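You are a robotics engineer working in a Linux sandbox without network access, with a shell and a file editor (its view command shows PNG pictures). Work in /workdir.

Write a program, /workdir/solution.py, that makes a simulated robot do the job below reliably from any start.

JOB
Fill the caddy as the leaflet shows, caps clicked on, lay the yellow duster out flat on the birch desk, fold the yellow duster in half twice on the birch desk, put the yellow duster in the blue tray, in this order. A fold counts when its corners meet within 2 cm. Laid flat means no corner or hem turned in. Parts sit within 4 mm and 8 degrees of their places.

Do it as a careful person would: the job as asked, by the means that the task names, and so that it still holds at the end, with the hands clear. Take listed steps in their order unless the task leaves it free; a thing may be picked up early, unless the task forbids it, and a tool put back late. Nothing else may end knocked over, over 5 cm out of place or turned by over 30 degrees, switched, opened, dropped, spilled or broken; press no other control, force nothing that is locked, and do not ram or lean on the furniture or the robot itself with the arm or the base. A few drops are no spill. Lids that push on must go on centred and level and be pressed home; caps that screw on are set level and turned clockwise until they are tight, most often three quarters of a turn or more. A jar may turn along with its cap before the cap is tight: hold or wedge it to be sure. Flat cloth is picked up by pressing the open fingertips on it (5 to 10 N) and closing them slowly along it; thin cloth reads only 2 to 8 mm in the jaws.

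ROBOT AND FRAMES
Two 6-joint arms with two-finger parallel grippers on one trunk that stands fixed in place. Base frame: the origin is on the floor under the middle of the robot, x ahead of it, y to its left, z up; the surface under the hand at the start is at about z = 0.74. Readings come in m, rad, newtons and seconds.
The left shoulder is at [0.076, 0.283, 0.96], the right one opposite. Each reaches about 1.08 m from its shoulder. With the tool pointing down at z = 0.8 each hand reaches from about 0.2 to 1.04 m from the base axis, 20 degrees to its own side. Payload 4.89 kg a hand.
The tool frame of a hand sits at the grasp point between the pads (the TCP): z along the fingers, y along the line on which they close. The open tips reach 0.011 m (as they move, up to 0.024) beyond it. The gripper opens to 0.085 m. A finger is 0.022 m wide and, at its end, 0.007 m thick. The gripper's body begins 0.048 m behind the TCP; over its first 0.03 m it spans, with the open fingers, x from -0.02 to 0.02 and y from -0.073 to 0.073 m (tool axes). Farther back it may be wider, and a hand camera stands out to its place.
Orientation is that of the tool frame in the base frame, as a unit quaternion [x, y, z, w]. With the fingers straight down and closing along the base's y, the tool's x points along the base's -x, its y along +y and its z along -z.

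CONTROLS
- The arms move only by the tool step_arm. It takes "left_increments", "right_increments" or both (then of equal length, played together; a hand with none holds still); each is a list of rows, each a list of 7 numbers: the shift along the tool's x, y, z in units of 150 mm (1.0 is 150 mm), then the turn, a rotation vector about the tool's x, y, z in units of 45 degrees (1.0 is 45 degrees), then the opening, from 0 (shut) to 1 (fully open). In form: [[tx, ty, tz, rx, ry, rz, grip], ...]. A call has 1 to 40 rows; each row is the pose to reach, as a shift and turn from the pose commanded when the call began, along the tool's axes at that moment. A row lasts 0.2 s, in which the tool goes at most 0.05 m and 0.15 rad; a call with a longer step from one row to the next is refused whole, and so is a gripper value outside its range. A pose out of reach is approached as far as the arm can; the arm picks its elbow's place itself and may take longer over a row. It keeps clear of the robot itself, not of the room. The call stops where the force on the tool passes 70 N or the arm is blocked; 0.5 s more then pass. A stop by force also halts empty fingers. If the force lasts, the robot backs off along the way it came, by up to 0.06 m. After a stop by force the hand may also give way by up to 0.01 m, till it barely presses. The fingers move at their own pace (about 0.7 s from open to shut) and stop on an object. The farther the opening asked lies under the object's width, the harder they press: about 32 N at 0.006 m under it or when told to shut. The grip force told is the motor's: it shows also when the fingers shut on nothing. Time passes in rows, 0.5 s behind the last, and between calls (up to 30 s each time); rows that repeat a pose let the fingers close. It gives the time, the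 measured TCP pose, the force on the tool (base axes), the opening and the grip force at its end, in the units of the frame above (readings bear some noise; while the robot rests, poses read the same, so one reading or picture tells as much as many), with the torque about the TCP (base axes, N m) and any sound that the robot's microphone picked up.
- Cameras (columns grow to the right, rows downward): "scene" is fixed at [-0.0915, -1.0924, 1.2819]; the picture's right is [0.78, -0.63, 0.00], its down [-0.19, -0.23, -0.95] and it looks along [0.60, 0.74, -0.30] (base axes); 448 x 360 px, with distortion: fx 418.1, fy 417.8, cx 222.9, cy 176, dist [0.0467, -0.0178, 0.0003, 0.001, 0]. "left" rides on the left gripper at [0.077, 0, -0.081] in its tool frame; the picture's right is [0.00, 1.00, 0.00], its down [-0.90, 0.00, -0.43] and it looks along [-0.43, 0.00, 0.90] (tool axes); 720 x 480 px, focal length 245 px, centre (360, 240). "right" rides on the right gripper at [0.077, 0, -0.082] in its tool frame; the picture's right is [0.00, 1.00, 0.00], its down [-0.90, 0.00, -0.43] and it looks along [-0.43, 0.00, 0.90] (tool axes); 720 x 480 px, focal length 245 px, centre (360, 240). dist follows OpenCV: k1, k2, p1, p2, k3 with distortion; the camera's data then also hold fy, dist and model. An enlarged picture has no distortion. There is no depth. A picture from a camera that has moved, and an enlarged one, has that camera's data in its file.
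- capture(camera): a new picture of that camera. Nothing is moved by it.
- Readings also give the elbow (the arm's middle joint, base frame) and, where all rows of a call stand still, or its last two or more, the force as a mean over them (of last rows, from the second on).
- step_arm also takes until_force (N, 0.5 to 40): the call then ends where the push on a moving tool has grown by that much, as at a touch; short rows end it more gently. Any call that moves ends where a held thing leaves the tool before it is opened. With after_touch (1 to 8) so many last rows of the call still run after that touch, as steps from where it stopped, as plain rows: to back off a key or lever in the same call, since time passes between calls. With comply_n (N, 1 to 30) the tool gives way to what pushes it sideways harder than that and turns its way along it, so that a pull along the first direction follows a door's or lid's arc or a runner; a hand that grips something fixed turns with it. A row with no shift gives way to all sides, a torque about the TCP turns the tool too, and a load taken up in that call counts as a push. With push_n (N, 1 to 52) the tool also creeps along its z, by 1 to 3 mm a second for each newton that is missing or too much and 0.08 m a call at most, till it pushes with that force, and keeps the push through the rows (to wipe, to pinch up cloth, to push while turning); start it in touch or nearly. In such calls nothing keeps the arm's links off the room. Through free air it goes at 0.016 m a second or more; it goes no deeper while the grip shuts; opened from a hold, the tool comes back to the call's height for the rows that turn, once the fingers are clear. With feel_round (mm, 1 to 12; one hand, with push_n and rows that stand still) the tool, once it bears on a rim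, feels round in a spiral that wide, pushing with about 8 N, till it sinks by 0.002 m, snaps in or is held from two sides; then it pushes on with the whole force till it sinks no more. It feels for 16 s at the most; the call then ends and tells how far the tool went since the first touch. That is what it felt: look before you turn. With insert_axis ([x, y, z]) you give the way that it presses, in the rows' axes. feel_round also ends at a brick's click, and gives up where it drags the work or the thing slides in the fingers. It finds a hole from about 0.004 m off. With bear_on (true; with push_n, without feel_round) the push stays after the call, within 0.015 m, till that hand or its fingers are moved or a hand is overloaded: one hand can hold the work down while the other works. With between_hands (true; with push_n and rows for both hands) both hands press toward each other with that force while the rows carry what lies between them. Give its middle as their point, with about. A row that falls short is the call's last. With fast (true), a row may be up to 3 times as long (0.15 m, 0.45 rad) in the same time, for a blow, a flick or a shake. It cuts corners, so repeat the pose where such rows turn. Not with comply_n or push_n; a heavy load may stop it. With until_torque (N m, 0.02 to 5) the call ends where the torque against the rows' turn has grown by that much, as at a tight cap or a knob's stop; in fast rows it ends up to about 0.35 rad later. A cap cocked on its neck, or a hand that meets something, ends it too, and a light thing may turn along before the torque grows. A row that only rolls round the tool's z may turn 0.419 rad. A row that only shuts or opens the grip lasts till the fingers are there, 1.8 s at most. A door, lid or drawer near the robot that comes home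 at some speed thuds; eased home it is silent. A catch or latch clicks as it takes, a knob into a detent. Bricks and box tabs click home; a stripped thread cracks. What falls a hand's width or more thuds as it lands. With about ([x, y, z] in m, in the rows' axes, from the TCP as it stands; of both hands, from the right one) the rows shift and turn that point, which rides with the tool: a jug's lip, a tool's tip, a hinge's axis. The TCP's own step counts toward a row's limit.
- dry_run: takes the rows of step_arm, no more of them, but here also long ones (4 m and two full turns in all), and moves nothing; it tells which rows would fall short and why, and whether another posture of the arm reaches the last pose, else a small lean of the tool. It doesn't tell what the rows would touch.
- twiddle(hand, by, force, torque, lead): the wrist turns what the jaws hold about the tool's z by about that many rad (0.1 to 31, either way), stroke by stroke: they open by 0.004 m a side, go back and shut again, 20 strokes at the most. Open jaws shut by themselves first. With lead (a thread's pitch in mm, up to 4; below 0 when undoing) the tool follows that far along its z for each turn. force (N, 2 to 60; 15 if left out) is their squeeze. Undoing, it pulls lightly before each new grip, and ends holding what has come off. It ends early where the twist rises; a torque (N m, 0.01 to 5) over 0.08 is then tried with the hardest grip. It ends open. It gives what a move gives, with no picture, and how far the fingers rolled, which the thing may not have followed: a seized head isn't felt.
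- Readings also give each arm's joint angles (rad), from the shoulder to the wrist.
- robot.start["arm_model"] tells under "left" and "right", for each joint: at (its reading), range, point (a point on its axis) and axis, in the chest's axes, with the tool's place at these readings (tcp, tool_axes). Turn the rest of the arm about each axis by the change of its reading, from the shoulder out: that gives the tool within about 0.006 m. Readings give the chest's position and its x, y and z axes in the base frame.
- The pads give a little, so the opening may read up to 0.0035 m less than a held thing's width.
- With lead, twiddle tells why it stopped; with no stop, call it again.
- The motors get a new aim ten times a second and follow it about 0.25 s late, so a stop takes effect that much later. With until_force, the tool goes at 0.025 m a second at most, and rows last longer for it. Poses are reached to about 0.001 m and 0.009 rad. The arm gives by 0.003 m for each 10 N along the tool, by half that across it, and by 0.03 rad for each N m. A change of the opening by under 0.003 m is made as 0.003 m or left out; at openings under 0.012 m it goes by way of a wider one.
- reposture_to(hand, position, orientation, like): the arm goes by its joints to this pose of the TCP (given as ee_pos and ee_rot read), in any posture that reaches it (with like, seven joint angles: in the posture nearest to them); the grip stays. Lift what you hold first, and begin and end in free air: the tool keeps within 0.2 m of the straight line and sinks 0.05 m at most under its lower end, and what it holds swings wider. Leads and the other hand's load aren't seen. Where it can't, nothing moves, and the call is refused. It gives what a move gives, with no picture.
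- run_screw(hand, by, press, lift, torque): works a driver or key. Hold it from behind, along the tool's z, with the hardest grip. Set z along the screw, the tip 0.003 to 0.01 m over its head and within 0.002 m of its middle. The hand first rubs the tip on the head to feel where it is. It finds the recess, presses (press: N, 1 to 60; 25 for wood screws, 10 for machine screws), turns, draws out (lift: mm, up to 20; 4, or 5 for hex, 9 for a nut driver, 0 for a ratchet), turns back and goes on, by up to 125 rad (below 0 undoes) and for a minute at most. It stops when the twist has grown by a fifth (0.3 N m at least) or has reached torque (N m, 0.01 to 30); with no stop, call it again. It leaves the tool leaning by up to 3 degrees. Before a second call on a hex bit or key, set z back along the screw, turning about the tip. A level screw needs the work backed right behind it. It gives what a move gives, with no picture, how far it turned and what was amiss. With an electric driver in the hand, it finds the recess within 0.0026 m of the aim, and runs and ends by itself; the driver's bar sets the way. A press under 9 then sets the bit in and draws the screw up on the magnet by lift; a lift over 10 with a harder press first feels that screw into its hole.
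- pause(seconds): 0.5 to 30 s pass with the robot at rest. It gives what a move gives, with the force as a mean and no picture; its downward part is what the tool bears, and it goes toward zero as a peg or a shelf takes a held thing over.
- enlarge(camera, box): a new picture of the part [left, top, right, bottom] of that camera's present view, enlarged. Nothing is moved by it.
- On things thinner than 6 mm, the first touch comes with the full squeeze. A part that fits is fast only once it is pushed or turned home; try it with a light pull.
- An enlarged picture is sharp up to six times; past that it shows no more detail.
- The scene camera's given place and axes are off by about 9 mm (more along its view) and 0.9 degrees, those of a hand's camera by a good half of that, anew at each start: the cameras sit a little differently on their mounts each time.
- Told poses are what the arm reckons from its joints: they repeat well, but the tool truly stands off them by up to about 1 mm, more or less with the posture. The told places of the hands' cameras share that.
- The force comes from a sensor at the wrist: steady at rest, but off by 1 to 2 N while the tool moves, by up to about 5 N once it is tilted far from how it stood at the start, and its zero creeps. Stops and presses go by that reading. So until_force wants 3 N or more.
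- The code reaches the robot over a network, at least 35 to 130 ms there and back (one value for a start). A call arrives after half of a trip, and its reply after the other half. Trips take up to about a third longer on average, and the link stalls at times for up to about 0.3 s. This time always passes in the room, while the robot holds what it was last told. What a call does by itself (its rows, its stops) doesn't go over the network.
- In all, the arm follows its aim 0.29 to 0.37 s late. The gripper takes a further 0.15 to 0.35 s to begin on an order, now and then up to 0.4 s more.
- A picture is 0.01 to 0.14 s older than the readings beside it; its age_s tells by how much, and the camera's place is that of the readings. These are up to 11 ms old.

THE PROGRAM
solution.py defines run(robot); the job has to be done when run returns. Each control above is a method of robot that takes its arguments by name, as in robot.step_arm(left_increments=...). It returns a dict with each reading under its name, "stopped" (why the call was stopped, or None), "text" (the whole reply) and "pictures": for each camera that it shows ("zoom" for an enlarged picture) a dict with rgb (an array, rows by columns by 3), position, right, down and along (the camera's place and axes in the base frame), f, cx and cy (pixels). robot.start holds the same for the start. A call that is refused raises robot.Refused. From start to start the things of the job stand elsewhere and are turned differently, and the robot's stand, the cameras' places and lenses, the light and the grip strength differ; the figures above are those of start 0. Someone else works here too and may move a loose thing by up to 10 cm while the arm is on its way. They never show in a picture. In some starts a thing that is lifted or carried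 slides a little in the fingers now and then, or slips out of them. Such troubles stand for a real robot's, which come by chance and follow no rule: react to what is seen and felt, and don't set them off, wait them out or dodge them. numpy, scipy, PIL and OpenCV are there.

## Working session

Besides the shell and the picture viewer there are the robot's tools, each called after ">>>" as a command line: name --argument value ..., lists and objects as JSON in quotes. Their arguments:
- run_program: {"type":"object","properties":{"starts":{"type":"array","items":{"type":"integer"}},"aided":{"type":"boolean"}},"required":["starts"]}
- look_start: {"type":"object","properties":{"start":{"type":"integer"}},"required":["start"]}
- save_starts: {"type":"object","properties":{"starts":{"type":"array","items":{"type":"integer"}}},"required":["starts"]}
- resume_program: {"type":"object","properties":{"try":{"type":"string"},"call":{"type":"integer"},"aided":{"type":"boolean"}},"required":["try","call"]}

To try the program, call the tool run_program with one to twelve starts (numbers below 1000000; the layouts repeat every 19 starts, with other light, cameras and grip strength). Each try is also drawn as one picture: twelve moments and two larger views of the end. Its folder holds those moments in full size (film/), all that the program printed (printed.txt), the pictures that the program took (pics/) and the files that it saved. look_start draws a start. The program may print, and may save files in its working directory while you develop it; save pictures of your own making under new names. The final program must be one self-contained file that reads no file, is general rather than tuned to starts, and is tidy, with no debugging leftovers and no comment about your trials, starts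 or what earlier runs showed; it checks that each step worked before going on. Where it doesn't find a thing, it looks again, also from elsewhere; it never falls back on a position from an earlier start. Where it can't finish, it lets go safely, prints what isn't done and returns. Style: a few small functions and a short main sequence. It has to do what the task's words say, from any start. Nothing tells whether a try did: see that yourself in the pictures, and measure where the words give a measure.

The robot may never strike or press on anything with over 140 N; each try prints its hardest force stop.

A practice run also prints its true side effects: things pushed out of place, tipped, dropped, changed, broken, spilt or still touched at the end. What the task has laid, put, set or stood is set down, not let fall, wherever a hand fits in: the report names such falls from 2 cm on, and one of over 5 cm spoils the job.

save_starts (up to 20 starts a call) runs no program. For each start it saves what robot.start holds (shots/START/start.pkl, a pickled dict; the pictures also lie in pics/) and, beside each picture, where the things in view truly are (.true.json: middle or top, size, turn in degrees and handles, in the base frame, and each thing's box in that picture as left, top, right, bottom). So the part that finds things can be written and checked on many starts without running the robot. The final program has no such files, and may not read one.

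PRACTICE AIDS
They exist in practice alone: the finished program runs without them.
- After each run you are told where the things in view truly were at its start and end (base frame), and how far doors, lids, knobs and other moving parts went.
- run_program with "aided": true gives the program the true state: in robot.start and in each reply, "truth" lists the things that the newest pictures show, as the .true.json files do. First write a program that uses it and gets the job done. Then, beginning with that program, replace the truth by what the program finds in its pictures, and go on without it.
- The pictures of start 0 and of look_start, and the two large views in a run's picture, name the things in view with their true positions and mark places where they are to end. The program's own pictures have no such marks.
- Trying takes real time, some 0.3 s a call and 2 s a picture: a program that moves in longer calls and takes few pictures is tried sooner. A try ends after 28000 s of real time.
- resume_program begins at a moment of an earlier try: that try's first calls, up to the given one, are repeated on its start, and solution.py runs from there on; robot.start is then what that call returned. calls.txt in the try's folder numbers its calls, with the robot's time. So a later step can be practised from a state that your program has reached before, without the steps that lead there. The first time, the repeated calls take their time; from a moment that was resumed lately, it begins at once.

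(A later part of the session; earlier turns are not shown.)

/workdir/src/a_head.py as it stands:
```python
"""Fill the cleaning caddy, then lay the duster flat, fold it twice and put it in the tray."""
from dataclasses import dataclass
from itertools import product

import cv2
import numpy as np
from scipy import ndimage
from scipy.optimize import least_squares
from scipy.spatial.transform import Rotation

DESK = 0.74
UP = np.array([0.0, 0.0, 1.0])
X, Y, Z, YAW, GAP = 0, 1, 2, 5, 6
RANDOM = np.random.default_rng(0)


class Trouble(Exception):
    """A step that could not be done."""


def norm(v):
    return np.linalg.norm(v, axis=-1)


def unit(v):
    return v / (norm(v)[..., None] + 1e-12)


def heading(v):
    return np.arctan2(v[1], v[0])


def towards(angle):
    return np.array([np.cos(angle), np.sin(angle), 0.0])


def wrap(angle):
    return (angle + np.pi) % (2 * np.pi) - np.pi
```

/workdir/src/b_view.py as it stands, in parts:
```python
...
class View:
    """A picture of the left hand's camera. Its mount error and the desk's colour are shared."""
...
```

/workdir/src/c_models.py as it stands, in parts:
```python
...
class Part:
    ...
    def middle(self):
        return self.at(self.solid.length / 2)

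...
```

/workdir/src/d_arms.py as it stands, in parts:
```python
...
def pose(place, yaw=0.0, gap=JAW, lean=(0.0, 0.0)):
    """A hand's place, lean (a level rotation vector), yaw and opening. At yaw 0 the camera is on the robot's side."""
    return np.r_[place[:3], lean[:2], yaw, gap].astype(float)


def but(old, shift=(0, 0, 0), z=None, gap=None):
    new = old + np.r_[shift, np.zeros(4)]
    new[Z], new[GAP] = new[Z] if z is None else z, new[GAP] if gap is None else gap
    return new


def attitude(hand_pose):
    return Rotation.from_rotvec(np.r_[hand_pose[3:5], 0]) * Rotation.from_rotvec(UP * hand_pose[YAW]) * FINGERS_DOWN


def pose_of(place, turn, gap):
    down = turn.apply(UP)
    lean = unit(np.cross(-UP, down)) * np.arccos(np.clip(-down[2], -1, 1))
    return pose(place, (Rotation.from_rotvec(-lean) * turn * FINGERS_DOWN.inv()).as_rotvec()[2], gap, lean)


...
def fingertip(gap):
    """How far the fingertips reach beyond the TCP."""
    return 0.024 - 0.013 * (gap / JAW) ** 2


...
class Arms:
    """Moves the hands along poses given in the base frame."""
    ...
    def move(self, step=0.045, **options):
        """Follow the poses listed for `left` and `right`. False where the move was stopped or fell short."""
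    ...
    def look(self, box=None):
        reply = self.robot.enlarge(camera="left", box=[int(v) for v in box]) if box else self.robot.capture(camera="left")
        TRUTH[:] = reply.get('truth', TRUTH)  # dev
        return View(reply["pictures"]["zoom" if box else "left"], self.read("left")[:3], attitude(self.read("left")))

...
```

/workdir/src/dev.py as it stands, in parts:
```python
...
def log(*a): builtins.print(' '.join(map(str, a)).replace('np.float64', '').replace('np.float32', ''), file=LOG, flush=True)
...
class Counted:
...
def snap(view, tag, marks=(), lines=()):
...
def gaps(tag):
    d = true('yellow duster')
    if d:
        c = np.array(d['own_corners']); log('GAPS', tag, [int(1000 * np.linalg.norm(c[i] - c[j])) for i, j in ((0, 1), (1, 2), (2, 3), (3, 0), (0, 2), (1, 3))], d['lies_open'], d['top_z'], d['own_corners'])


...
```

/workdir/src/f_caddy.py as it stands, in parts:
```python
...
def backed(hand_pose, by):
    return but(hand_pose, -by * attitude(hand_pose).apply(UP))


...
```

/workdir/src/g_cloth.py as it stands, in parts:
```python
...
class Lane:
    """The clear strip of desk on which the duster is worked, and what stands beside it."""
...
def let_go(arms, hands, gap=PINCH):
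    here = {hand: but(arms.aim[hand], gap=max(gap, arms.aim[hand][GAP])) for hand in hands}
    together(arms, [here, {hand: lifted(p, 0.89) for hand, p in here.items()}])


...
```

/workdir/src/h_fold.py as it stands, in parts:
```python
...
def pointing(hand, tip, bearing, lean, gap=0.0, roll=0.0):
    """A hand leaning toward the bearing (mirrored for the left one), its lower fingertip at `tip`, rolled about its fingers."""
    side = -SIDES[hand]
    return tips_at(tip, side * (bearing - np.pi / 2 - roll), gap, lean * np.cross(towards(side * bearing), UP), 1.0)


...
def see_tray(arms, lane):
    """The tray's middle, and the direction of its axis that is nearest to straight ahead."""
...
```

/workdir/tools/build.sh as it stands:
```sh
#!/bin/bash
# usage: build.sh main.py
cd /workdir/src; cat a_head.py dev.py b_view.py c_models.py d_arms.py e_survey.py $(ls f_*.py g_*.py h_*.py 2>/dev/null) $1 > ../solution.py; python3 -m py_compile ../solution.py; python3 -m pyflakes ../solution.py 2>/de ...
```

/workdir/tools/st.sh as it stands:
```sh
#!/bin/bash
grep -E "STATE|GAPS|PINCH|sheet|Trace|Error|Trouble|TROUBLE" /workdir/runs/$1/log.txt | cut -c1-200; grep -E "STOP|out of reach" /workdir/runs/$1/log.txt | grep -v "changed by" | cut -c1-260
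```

```bash
cd /workdir; ls runs/030_start14/ runs/030_start14/film; bash tools/st.sh 030_start14 | tail -22; grep -n "TRAY" runs/030_start14/log.txt | cut -c1-400; tail -22 runs/030_start14/log.txt | cut -c1-220; tail -30 runs/030_start14/calls.txt | cut -c1-100
```

```text
runs/030_start14/:
c02_under.jpg
c03_gripped.jpg
c04_mid.jpg
c05_laid.jpg
c06_free.jpg
c10_under.jpg
c11_gripped.jpg
c12_hang.jpg
c13_laid.jpg
calls.txt
film
film.png
log.txt
look0.jpg
look1.jpg
look14.jpg
look7.jpg
look8.jpg
look9.jpg
o0.pkl
o1.pkl
o7.pkl
o8.pkl
o9.pkl
pics
printed.txt
solution.py

runs/030_start14/film:
00_187s.png
01_198s.png
02_213s.png
03_213s.png
04_226s.png
05_239s.png
06_252s.png
07_267s.png
08_284s.png
09_284s.png
10_299s.png
11_306s.png
GAPS at edge [352, 6, 353, 10, 353, 352] 0.51 0.754 [[0.375, 0.145, 0.73], [0.727, 0.153, 0.741], [0.728, 0.159, 0.742], [0.375, 0.149, 0.74]]
STATE under [[375, 141, 18], [727, 153, 1], [728, 159, 2], [379, 144, 23]] 354 [(0.0703, 0.0), (0.0703, 0.1)]
STATE gripped [[374, 142, 14], [726, 153, 1], [727, 159, 2], [376, 147, 18]] 354 [(0.0028, 29.4), (0.0025, 26.3)]
STATE mid [[552, 138, 147], [726, 153, 1], [728, 159, 2], [553, 146, 145]] 229 [(0.0025, 29.2), (0.0025, 26.4)]
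STATE laid [[731, 144, 36], [727, 152, 1], [728, 159, 2], [725, 152, 36]] 37 [(0.0028, 29.0), (0.0025, 26.2)]
STATE free [[740, 152, 6], [727, 152, 1], [728, 159, 2], [738, 155, 1]] 14 [(0.0196, 0.1), (0.0196, 0.1)]
GAPS fold2 [13, 7, 10, 6, 14, 11] 0.26 0.759 [[0.74, 0.152, 0.746], [0.727, 0.152, 0.741], [0.728, 0.159, 0.742], [0.738, 0.155, 0.741]]
sheet [0.18, 0.18, 0.176, 0.178] [0.002, 0.003, 0.005, 0.003] 1.037 [[0.566, -0.023], [0.745, -0.018], [0.74, 0.158], [0.562, 0.157]]
GAPS turned [12, 6, 9, 4, 12, 10] 0.26 0.759 [[0.439, 0.036, 0.746], [0.45, 0.036, 0.741], [0.449, 0.03, 0.742], [0.44, 0.034, 0.742]]
GAPS at edge [12, 6, 9, 6, 11, 9] 0.25 0.759 [[0.375, 0.029, 0.737], [0.387, 0.031, 0.734], [0.386, 0.025, 0.735], [0.378, 0.029, 0.731]]
STATE under [[374, 32, 21], [386, 34, 15], [386, 28, 20], [375, 31, 19]] 14 [(0.0851, 0.1), (0.0703, 0.0)]
STATE gripped [[375, 29, 22], [387, 32, 16], [386, 26, 20], [375, 28, 21]] 14 [(0.0851, 0.1), (0.0045, 29.2)]
STATE hang [[469, 139, 293], [480, 136, 286], [480, 135, 293], [470, 138, 293]] 13 [(0.0851, 0.1), (0.0039, 29.0)]
STATE laid [[566, -376, 47], [577, -375, 40], [577, -379, 45], [567, -377, 46]] 13 [(0.0851, 0.1), (0.0039, 29.1)]
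GAPS tray [7, 5, 8, 5, 8, 6] 0.24 0.777 [[0.566, -0.394, 0.75], [0.571, -0.391, 0.745], [0.573, -0.396, 0.746], [0.565, -0.394, 0.745]]
70:TRAY [0.622, -0.284] [0.254, 0.257] 11.622314453125 None
86:TRAY [0.622, -0.284] [0.254, 0.258] 11.648390769958496 None
GAPS at edge [12, 6, 9, 6, 11, 9] 0.25 0.759 [[0.375, 0.029, 0.737], [0.387, 0.031, 0.734], [0.386, 0.025, 0.735], [0.378, 0.029, 0.731]]
  #41 t=269.4 re=236 l n=9 aim=[0.6, -0.035, 1.14, 0.0, 0.0, 0.0, 0.085] d=[-1.1, 0.6, -0.4] F=[0.6, 0.1, 0.0] op=0.0851 gf=0.0  
  #41 t=269.4 re=236 r n=9 aim=[0.3, -0.65, 1.05, 0.0, 0.0, 0.0, 0.04] d=[-0.3, 0.8, -0.9] F=[-0.9, 0.3, -0.4] op=0.0403 gf=0.2  
TRAY [0.622, -0.284] [0.254, 0.257] 11.622314453125 None
  #43 t=272.4 re=240 l n=11 aim=[0.52, 0.325, 1.0, 0.0, 0.0, -1.571, 0.085] d=[-0.1, 0.1, -0.3] F=[-0.2, 0.0, 0.1] op=0.0851 gf=0.1  
  #44 t=276.5 re=244 r n=17 aim=[0.387, 0.0, 0.82, 1.031, -0.199, -0.191, 0.07] d=[-0.0, 0.3, 0.1] F=[-3.0, 1.8, -0.5] op=0.0703 gf=0.1  
  #45 t=283.7 re=254 r n=33 aim=[0.387, 0.06, 0.78, 1.031, -0.199, -0.191, 0.07] d=[-0.0, -0.5, -0.0] F=[-3.1, 0.8, -1.2] op=0.0703 gf=0.0  
STATE under [[374, 32, 21], [386, 34, 15], [386, 28, 20], [375, 31, 19]] 14 [(0.0851, 0.1), (0.0703, 0.0)]
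  #47 t=286.1 re=265 r n=8 aim=[0.382, 0.036, 0.754, 1.031, -0.199, -0.191, 0.0] d=[0.4, 0.2, 2.6] F=[-2.8, 2.6, 4.7] op=0.0045 gf=29.2  
STATE gripped [[375, 29, 22], [387, 32, 16], [386, 26, 20], [375, 28, 21]] 14 [(0.0851, 0.1), (0.0045, 29.2)]
  #49 t=289.6 re=285 r n=14 aim=[0.475, 0.139, 1.025, 0.295, -0.057, -0.191, 0.0] d=[0.4, -0.2, -0.2] F=[-0.9, 0.5, -1.0] op=0.0039 gf=29.0  
STATE hang [[469, 139, 293], [480, 136, 286], [480, 135, 293], [470, 138, 293]] 13 [(0.0851, 0.1), (0.0039, 29.0)]
  #51 t=292.0 re=295 l n=4 aim=[0.55, 0.2, 1.1, 0.0, 0.0, -1.571, 0.085] d=[-0.5, -0.1, -0.1] F=[0.4, -0.2, 0.2] op=0.0851 gf=0.1  
  #52 t=299.0 re=330 r n=32 aim=[0.571, -0.372, 0.778, 0.598, -0.049, -0.083, 0.0] d=[0.3, -0.2, 1.0] F=[-1.3, 1.4, 0.1] op=0.0039 gf=29.1  
STATE laid [[566, -376, 47], [577, -375, 40], [577, -379, 45], [567, -377, 46]] 13 [(0.0851, 0.1), (0.0039, 29.1)]
  #54 t=301.2 re=341 r n=7 aim=[0.562, -0.403, 0.825, 0.598, -0.049, -0.083, 0.024] d=[1.1, -0.1, 0.9] F=[-1.4, 0.8, -0.6] op=0.0241 gf=0.1  
  #55 t=303.0 re=343 r n=3 aim=[0.562, -0.403, 0.89, 0.597, -0.049, -0.083, 0.04] d=[-0.2, 0.2, 0.1] F=[-2.0, 1.5, -0.7] op=0.04 gf=0.1  
  #56 t=305.9 re=346 l n=11 aim=[0.6, -0.035, 1.14, 0.0, 0.0, 0.0, 0.085] d=[-0.9, 0.2, 0.2] F=[0.4, 0.1, -0.2] op=0.0851 gf=0.0  
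  #56 t=305.9 re=346 r n=11 aim=[0.3, -0.65, 1.05, 0.0, 0.0, 0.0, 0.04] d=[-0.4, -0.9, -0.7] F=[-0.1, 0.5, 0.4] op=0.04 gf=0.1  
TRAY [0.622, -0.284] [0.254, 0.258] 11.648390769958496 None
GAPS tray [7, 5, 8, 5, 8, 6] 0.24 0.777 [[0.566, -0.394, 0.75], [0.571, -0.391, 0.745], [0.573, -0.396, 0.746], [0.565, -0.394, 0.745]]
LOOK 14
115 249.0 s step_arm
116 250.2 s step_arm
117 251.7 s step_arm
118 254.6 s step_arm
119 254.7 s enlarge
120 256.5 s step_arm
121 258.0 s step_arm
122 260.6 s step_arm
123 262.9 s step_arm
124 264.3 s step_arm
125 266.6 s step_arm
126 266.7 s enlarge
127 269.4 s step_arm
128 269.5 s enlarge
129 272.4 s step_arm
130 276.5 s step_arm
131 283.7 s step_arm
132 283.8 s capture
133 286.1 s step_arm
134 286.2 s capture
135 289.6 s step_arm
136 289.7 s capture
137 292.0 s step_arm
138 299.0 s step_arm
139 299.1 s capture
140 301.2 s step_arm
141 303.0 s step_arm
142 305.9 s step_arm
143 305.9 s enlarge
144 306.0 s enlarge
```

```bash
cd /workdir; d=runs/030_start14; python tools/mont.py view/m.png 3 0.9 $d/c12_hang.jpg $d/c13_laid.jpg $d/look14.jpg $d/film/08_284s.png $d/film/10_299s.png $d/film/11_306s.png; cat tools/mont.py
```

```text
import sys,cv2,numpy as np
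def mont(files,out,cols=3,scale=1.0,labels=None):
    ims=[]
    for i,f in enumerate(files):
        im=cv2.imread(f) if isinstance(f,str) else f.copy()
        im=cv2.resize(im,None,fx=scale,fy=scale,interpolation=cv2.INTER_AREA if scale<1 else cv2.INTER_CUBIC)
        lab=labels[i] if labels else (f[-28:] if isinstance(f,str) else str(i))
        cv2.putText(im,lab,(4,14),cv2.FONT_HERSHEY_SIMPLEX,0.45,(0,0,0),3);cv2.putText(im,lab,(4,14),cv2.FONT_HERSHEY_SIMPLEX,0.45,(255,255,255),1)
        ims.append(im)
    h=max(i.shape[0] for i in ims);w=max(i.shape[1] for i in ims)
    rows=(len(ims)+cols-1)//cols
    M=np.zeros((rows*h,cols*w,3),np.uint8)
    for i,im in enumerate(ims):
        M[i//cols*h:i//cols*h+im.shape[0],i%cols*w:i%cols*w+im.shape[1]]=im
    cv2.imwrite(out,M)
if __name__=='__main__':
    mont(sys.argv[4:],sys.argv[1],int(sys.argv[2]),float(sys.argv[3]))
```

View /workdir/view/m.png

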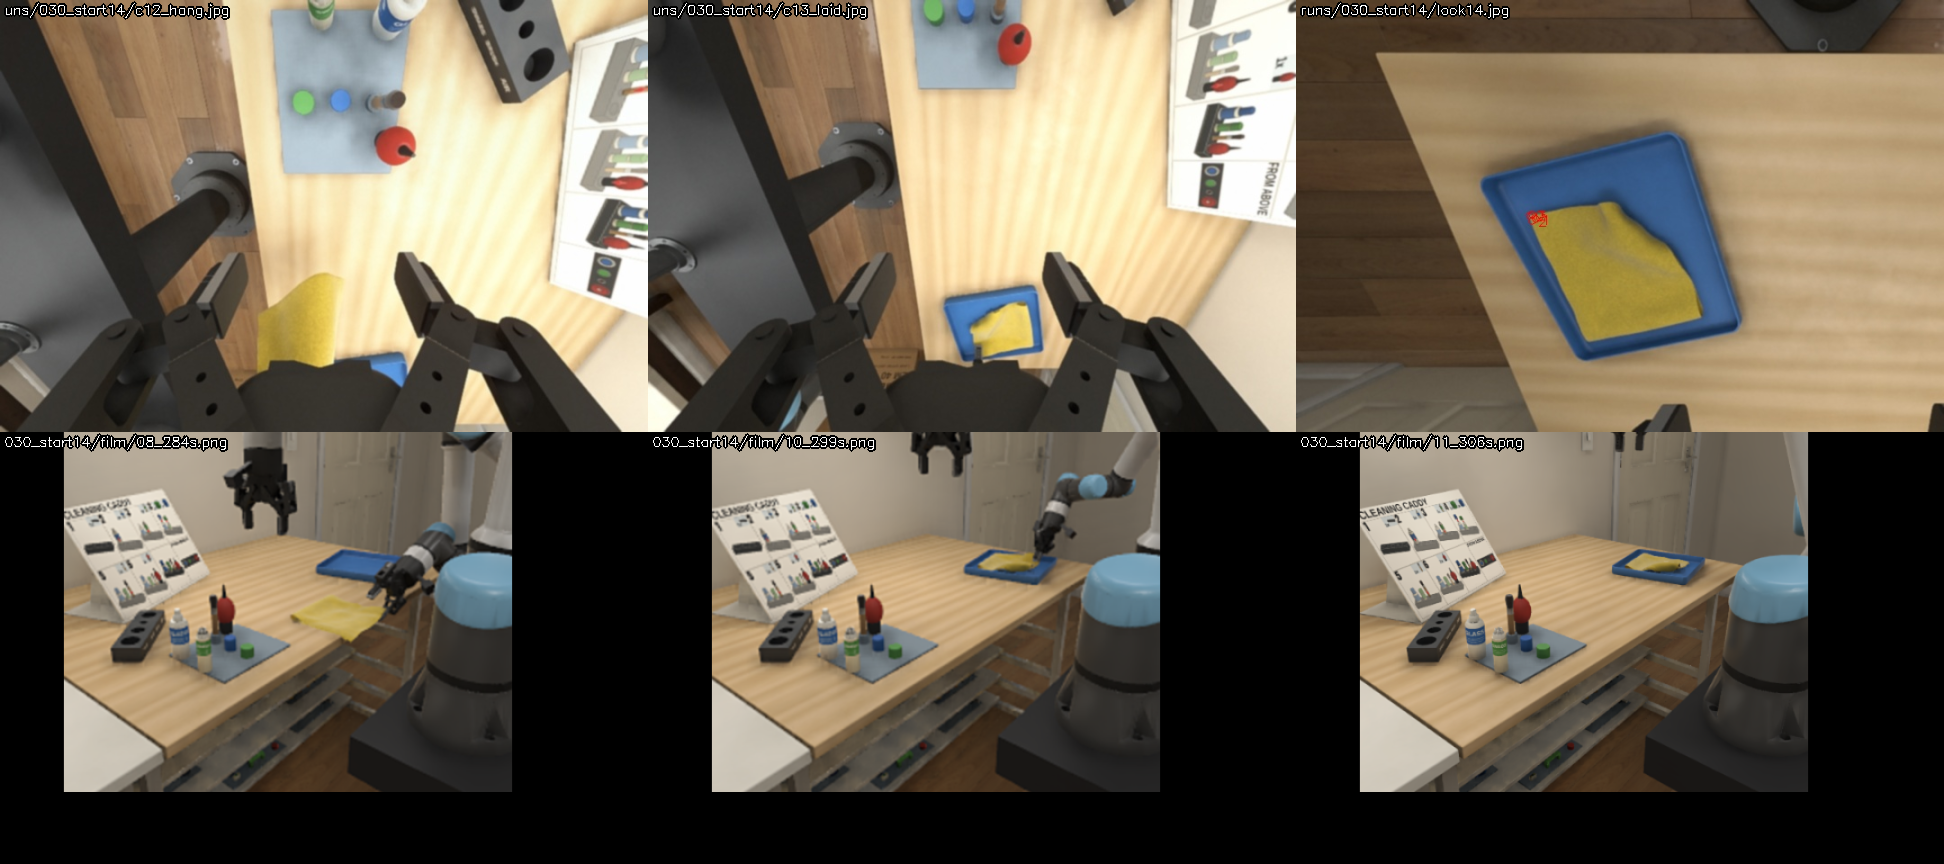

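```bash
cd /workdir; cat > src/x4.py <<'EOF'
def trailing(tip, bearing, lean, skew, gap=0.0):
    turn = attitude(pointing("right", tip, bearing, lean)) * Rotation.from_rotvec((0, skew, 0))
    return backed(pose_of(tip, turn, gap), fingertip(gap))


def side_look(arms, tag):
    r = arms.robot.capture(camera='scene'); p = r['pictures']['scene']; d = arms.aim['right'][:3] - (0, 0, 0.1) - p['position']
    u = np.array([p['cx'], p['cy']]) + p['f'] * np.array([d @ p['right'], d @ p['down']]) / (d @ p['along'])
    u = np.clip(u, (60, 60), np.array(p['rgb'].shape[1::-1]) - 60)
    r = arms.robot.enlarge(camera='scene', box=[int(v) for v in (*(u - 60), *(u + 60))]); SEEN[0] += 1
    cv2.imwrite(f'c{SEEN[0]:02d}_{tag}.jpg', r['pictures']['zoom']['rgb'][:, :, ::-1])


def run(robot):
    View.mount = np.array([0.0012858, 0.001518, -0.0098856, -0.003234, 0.0034688, 0.0038923]); View.birch = np.array([180.3, 155.3, 116.6])
    arms = Arms(Counted(robot)); lane = Lane([]); lane.middle[1] = 0.085
    try:
        tray, axis, tip = np.array([0.622, -0.284, DESK]), towards(np.radians(11.6)), np.array([0.386, 0.058, 0.739])
        diagonal = heading(axis) + np.pi / 4
        end = tray - 0.08 * towards(diagonal)
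        arms.move(right=[trailing(tip + shift, np.pi / 4 + 0.6 - skew, lean, skew) for shift, lean, skew in
                         (((0, 0, 0.03), 1.05, 0), ((0.03, 0.03, 0.12), 0.7, 0.3), ((0.09, 0.09, 0.26), 0.0, 0.6))], step=0.025)
        side_look(arms, 'hang')
        arms.move(left=[pose((0.55, 0.3, 1.1), -np.pi / 2)])
        way = (0.27, 0.29, -0.1, 0.6), (0.27, 0.29, -0.1, 0.6), (0.25, 0.235, -0.1, 0.6), (0.17, 0.15, 0.1, 0.6), (0.06, 0.07, 0.4, 0.6), (0.0, 0.022, 0.5, 0.5)
        way = [trailing(end + back * towards(diagonal) + height * UP, diagonal, lean, skew) for back, height, lean, skew in way]
        arms.move(right=way[:3], step=0.025); side_look(arms, 'over')
        arms.move(right=way[3:4], step=0.025); side_look(arms, 'half')
        arms.move(right=way[4:], step=0.025); side_look(arms, 'laid')
        opened = trailing(end + 0.022 * UP, diagonal, 0.5, 0.5, 0.024)
        arms.move(right=[opened, opened, but(backed(opened, 0.05), -0.015 * towards(diagonal))], step=0.012)
        let_go(arms, ["right"])
        see_tray(arms, lane); v = arms.look([0, 0, 450, 300]); gaps('tray'); SEEN[0] += 1; snap(v, f'look{SEEN[0]}')
    except Exception:
        import traceback; log(traceback.format_exc())
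EOF
bash tools/build.sh x4.py
```

```text
(no output)
```

>>> resume_program --try "030_start14" --call 133 --aided true

```text
start 14: the program ran to its end; ended at 308 s after 18 calls; force stops 0; side effects: none; picture: runs/031_start14/film.png
truly, at the start (base frame, m): cleaning caddy middle [0.735, 0.507, 0.757], turned -50.0 degrees; mister bottle middle [0.599, 0.501, 0.799], turned 136.0 degrees; swab tube middle [0.519, 0.506, 0.786], turned -45.0 degrees; dusting brush middle [0.591, 0.413, 0.802], turned -90.0 degrees; air blower middle [0.612, 0.363, 0.805], turned 179.0 degrees; mister cap middle [0.543, 0.415, 0.76], turned 114.0 degrees; tube cap middle [0.495, 0.413, 0.757], turned -90.0 degrees; yellow duster middle [0.688, 0.111, 0.758], its own corners [[0.646, 0.094, 0.742], [0.595, 0.15, 0.779], [0.798, 0.139, 0.741], [0.807, 0.043, 0.741]], 24% lying open; birch desk top [0.799, 0.087, 0.74], turned 90.0 degrees; blue tray top [0.622, -0.282, 0.744], turned -78.0 degrees; bottle board middle [0.543, 0.413, 0.754], turned -90.0 degrees; blue tray middle [0.622, -0.282, 0.754], turned -78.0 degrees
truly, at the end (base frame, m): cleaning caddy middle [0.735, 0.507, 0.757], turned -50.0 degrees; mister bottle middle [0.599, 0.501, 0.799], turned 136.0 degrees; swab tube middle [0.519, 0.506, 0.786], turned -45.0 degrees; dusting brush middle [0.591, 0.413, 0.802], turned -90.0 degrees; air blower middle [0.612, 0.363, 0.805], turned 179.0 degrees; mister cap middle [0.543, 0.415, 0.76], turned 114.0 degrees; tube cap middle [0.495, 0.413, 0.757], turned -90.0 degrees; yellow duster middle [0.636, -0.29, 0.748], its own corners [[0.572, -0.39, 0.752], [0.577, -0.391, 0.745], [0.579, -0.393, 0.746], [0.571, -0.392, 0.746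]], 26% lying open; birch desk top [0.799, 0.087, 0.74], turned 90.0 degrees; blue tray top [0.622, -0.282, 0.744], turned -78.0 degrees
```

```bash
cd /workdir; d=runs/031_start14; python tools/mont.py view/m.png 3 0.8 $d/c0*.jpg $d/look*.jpg; bash tools/st.sh 031_start14
```

```text
GAPS tray [8, 3, 8, 6, 9, 6] 0.26 0.763 [[0.572, -0.39, 0.752], [0.577, -0.391, 0.745], [0.579, -0.393, 0.746], [0.571, -0.392, 0.746]]
```

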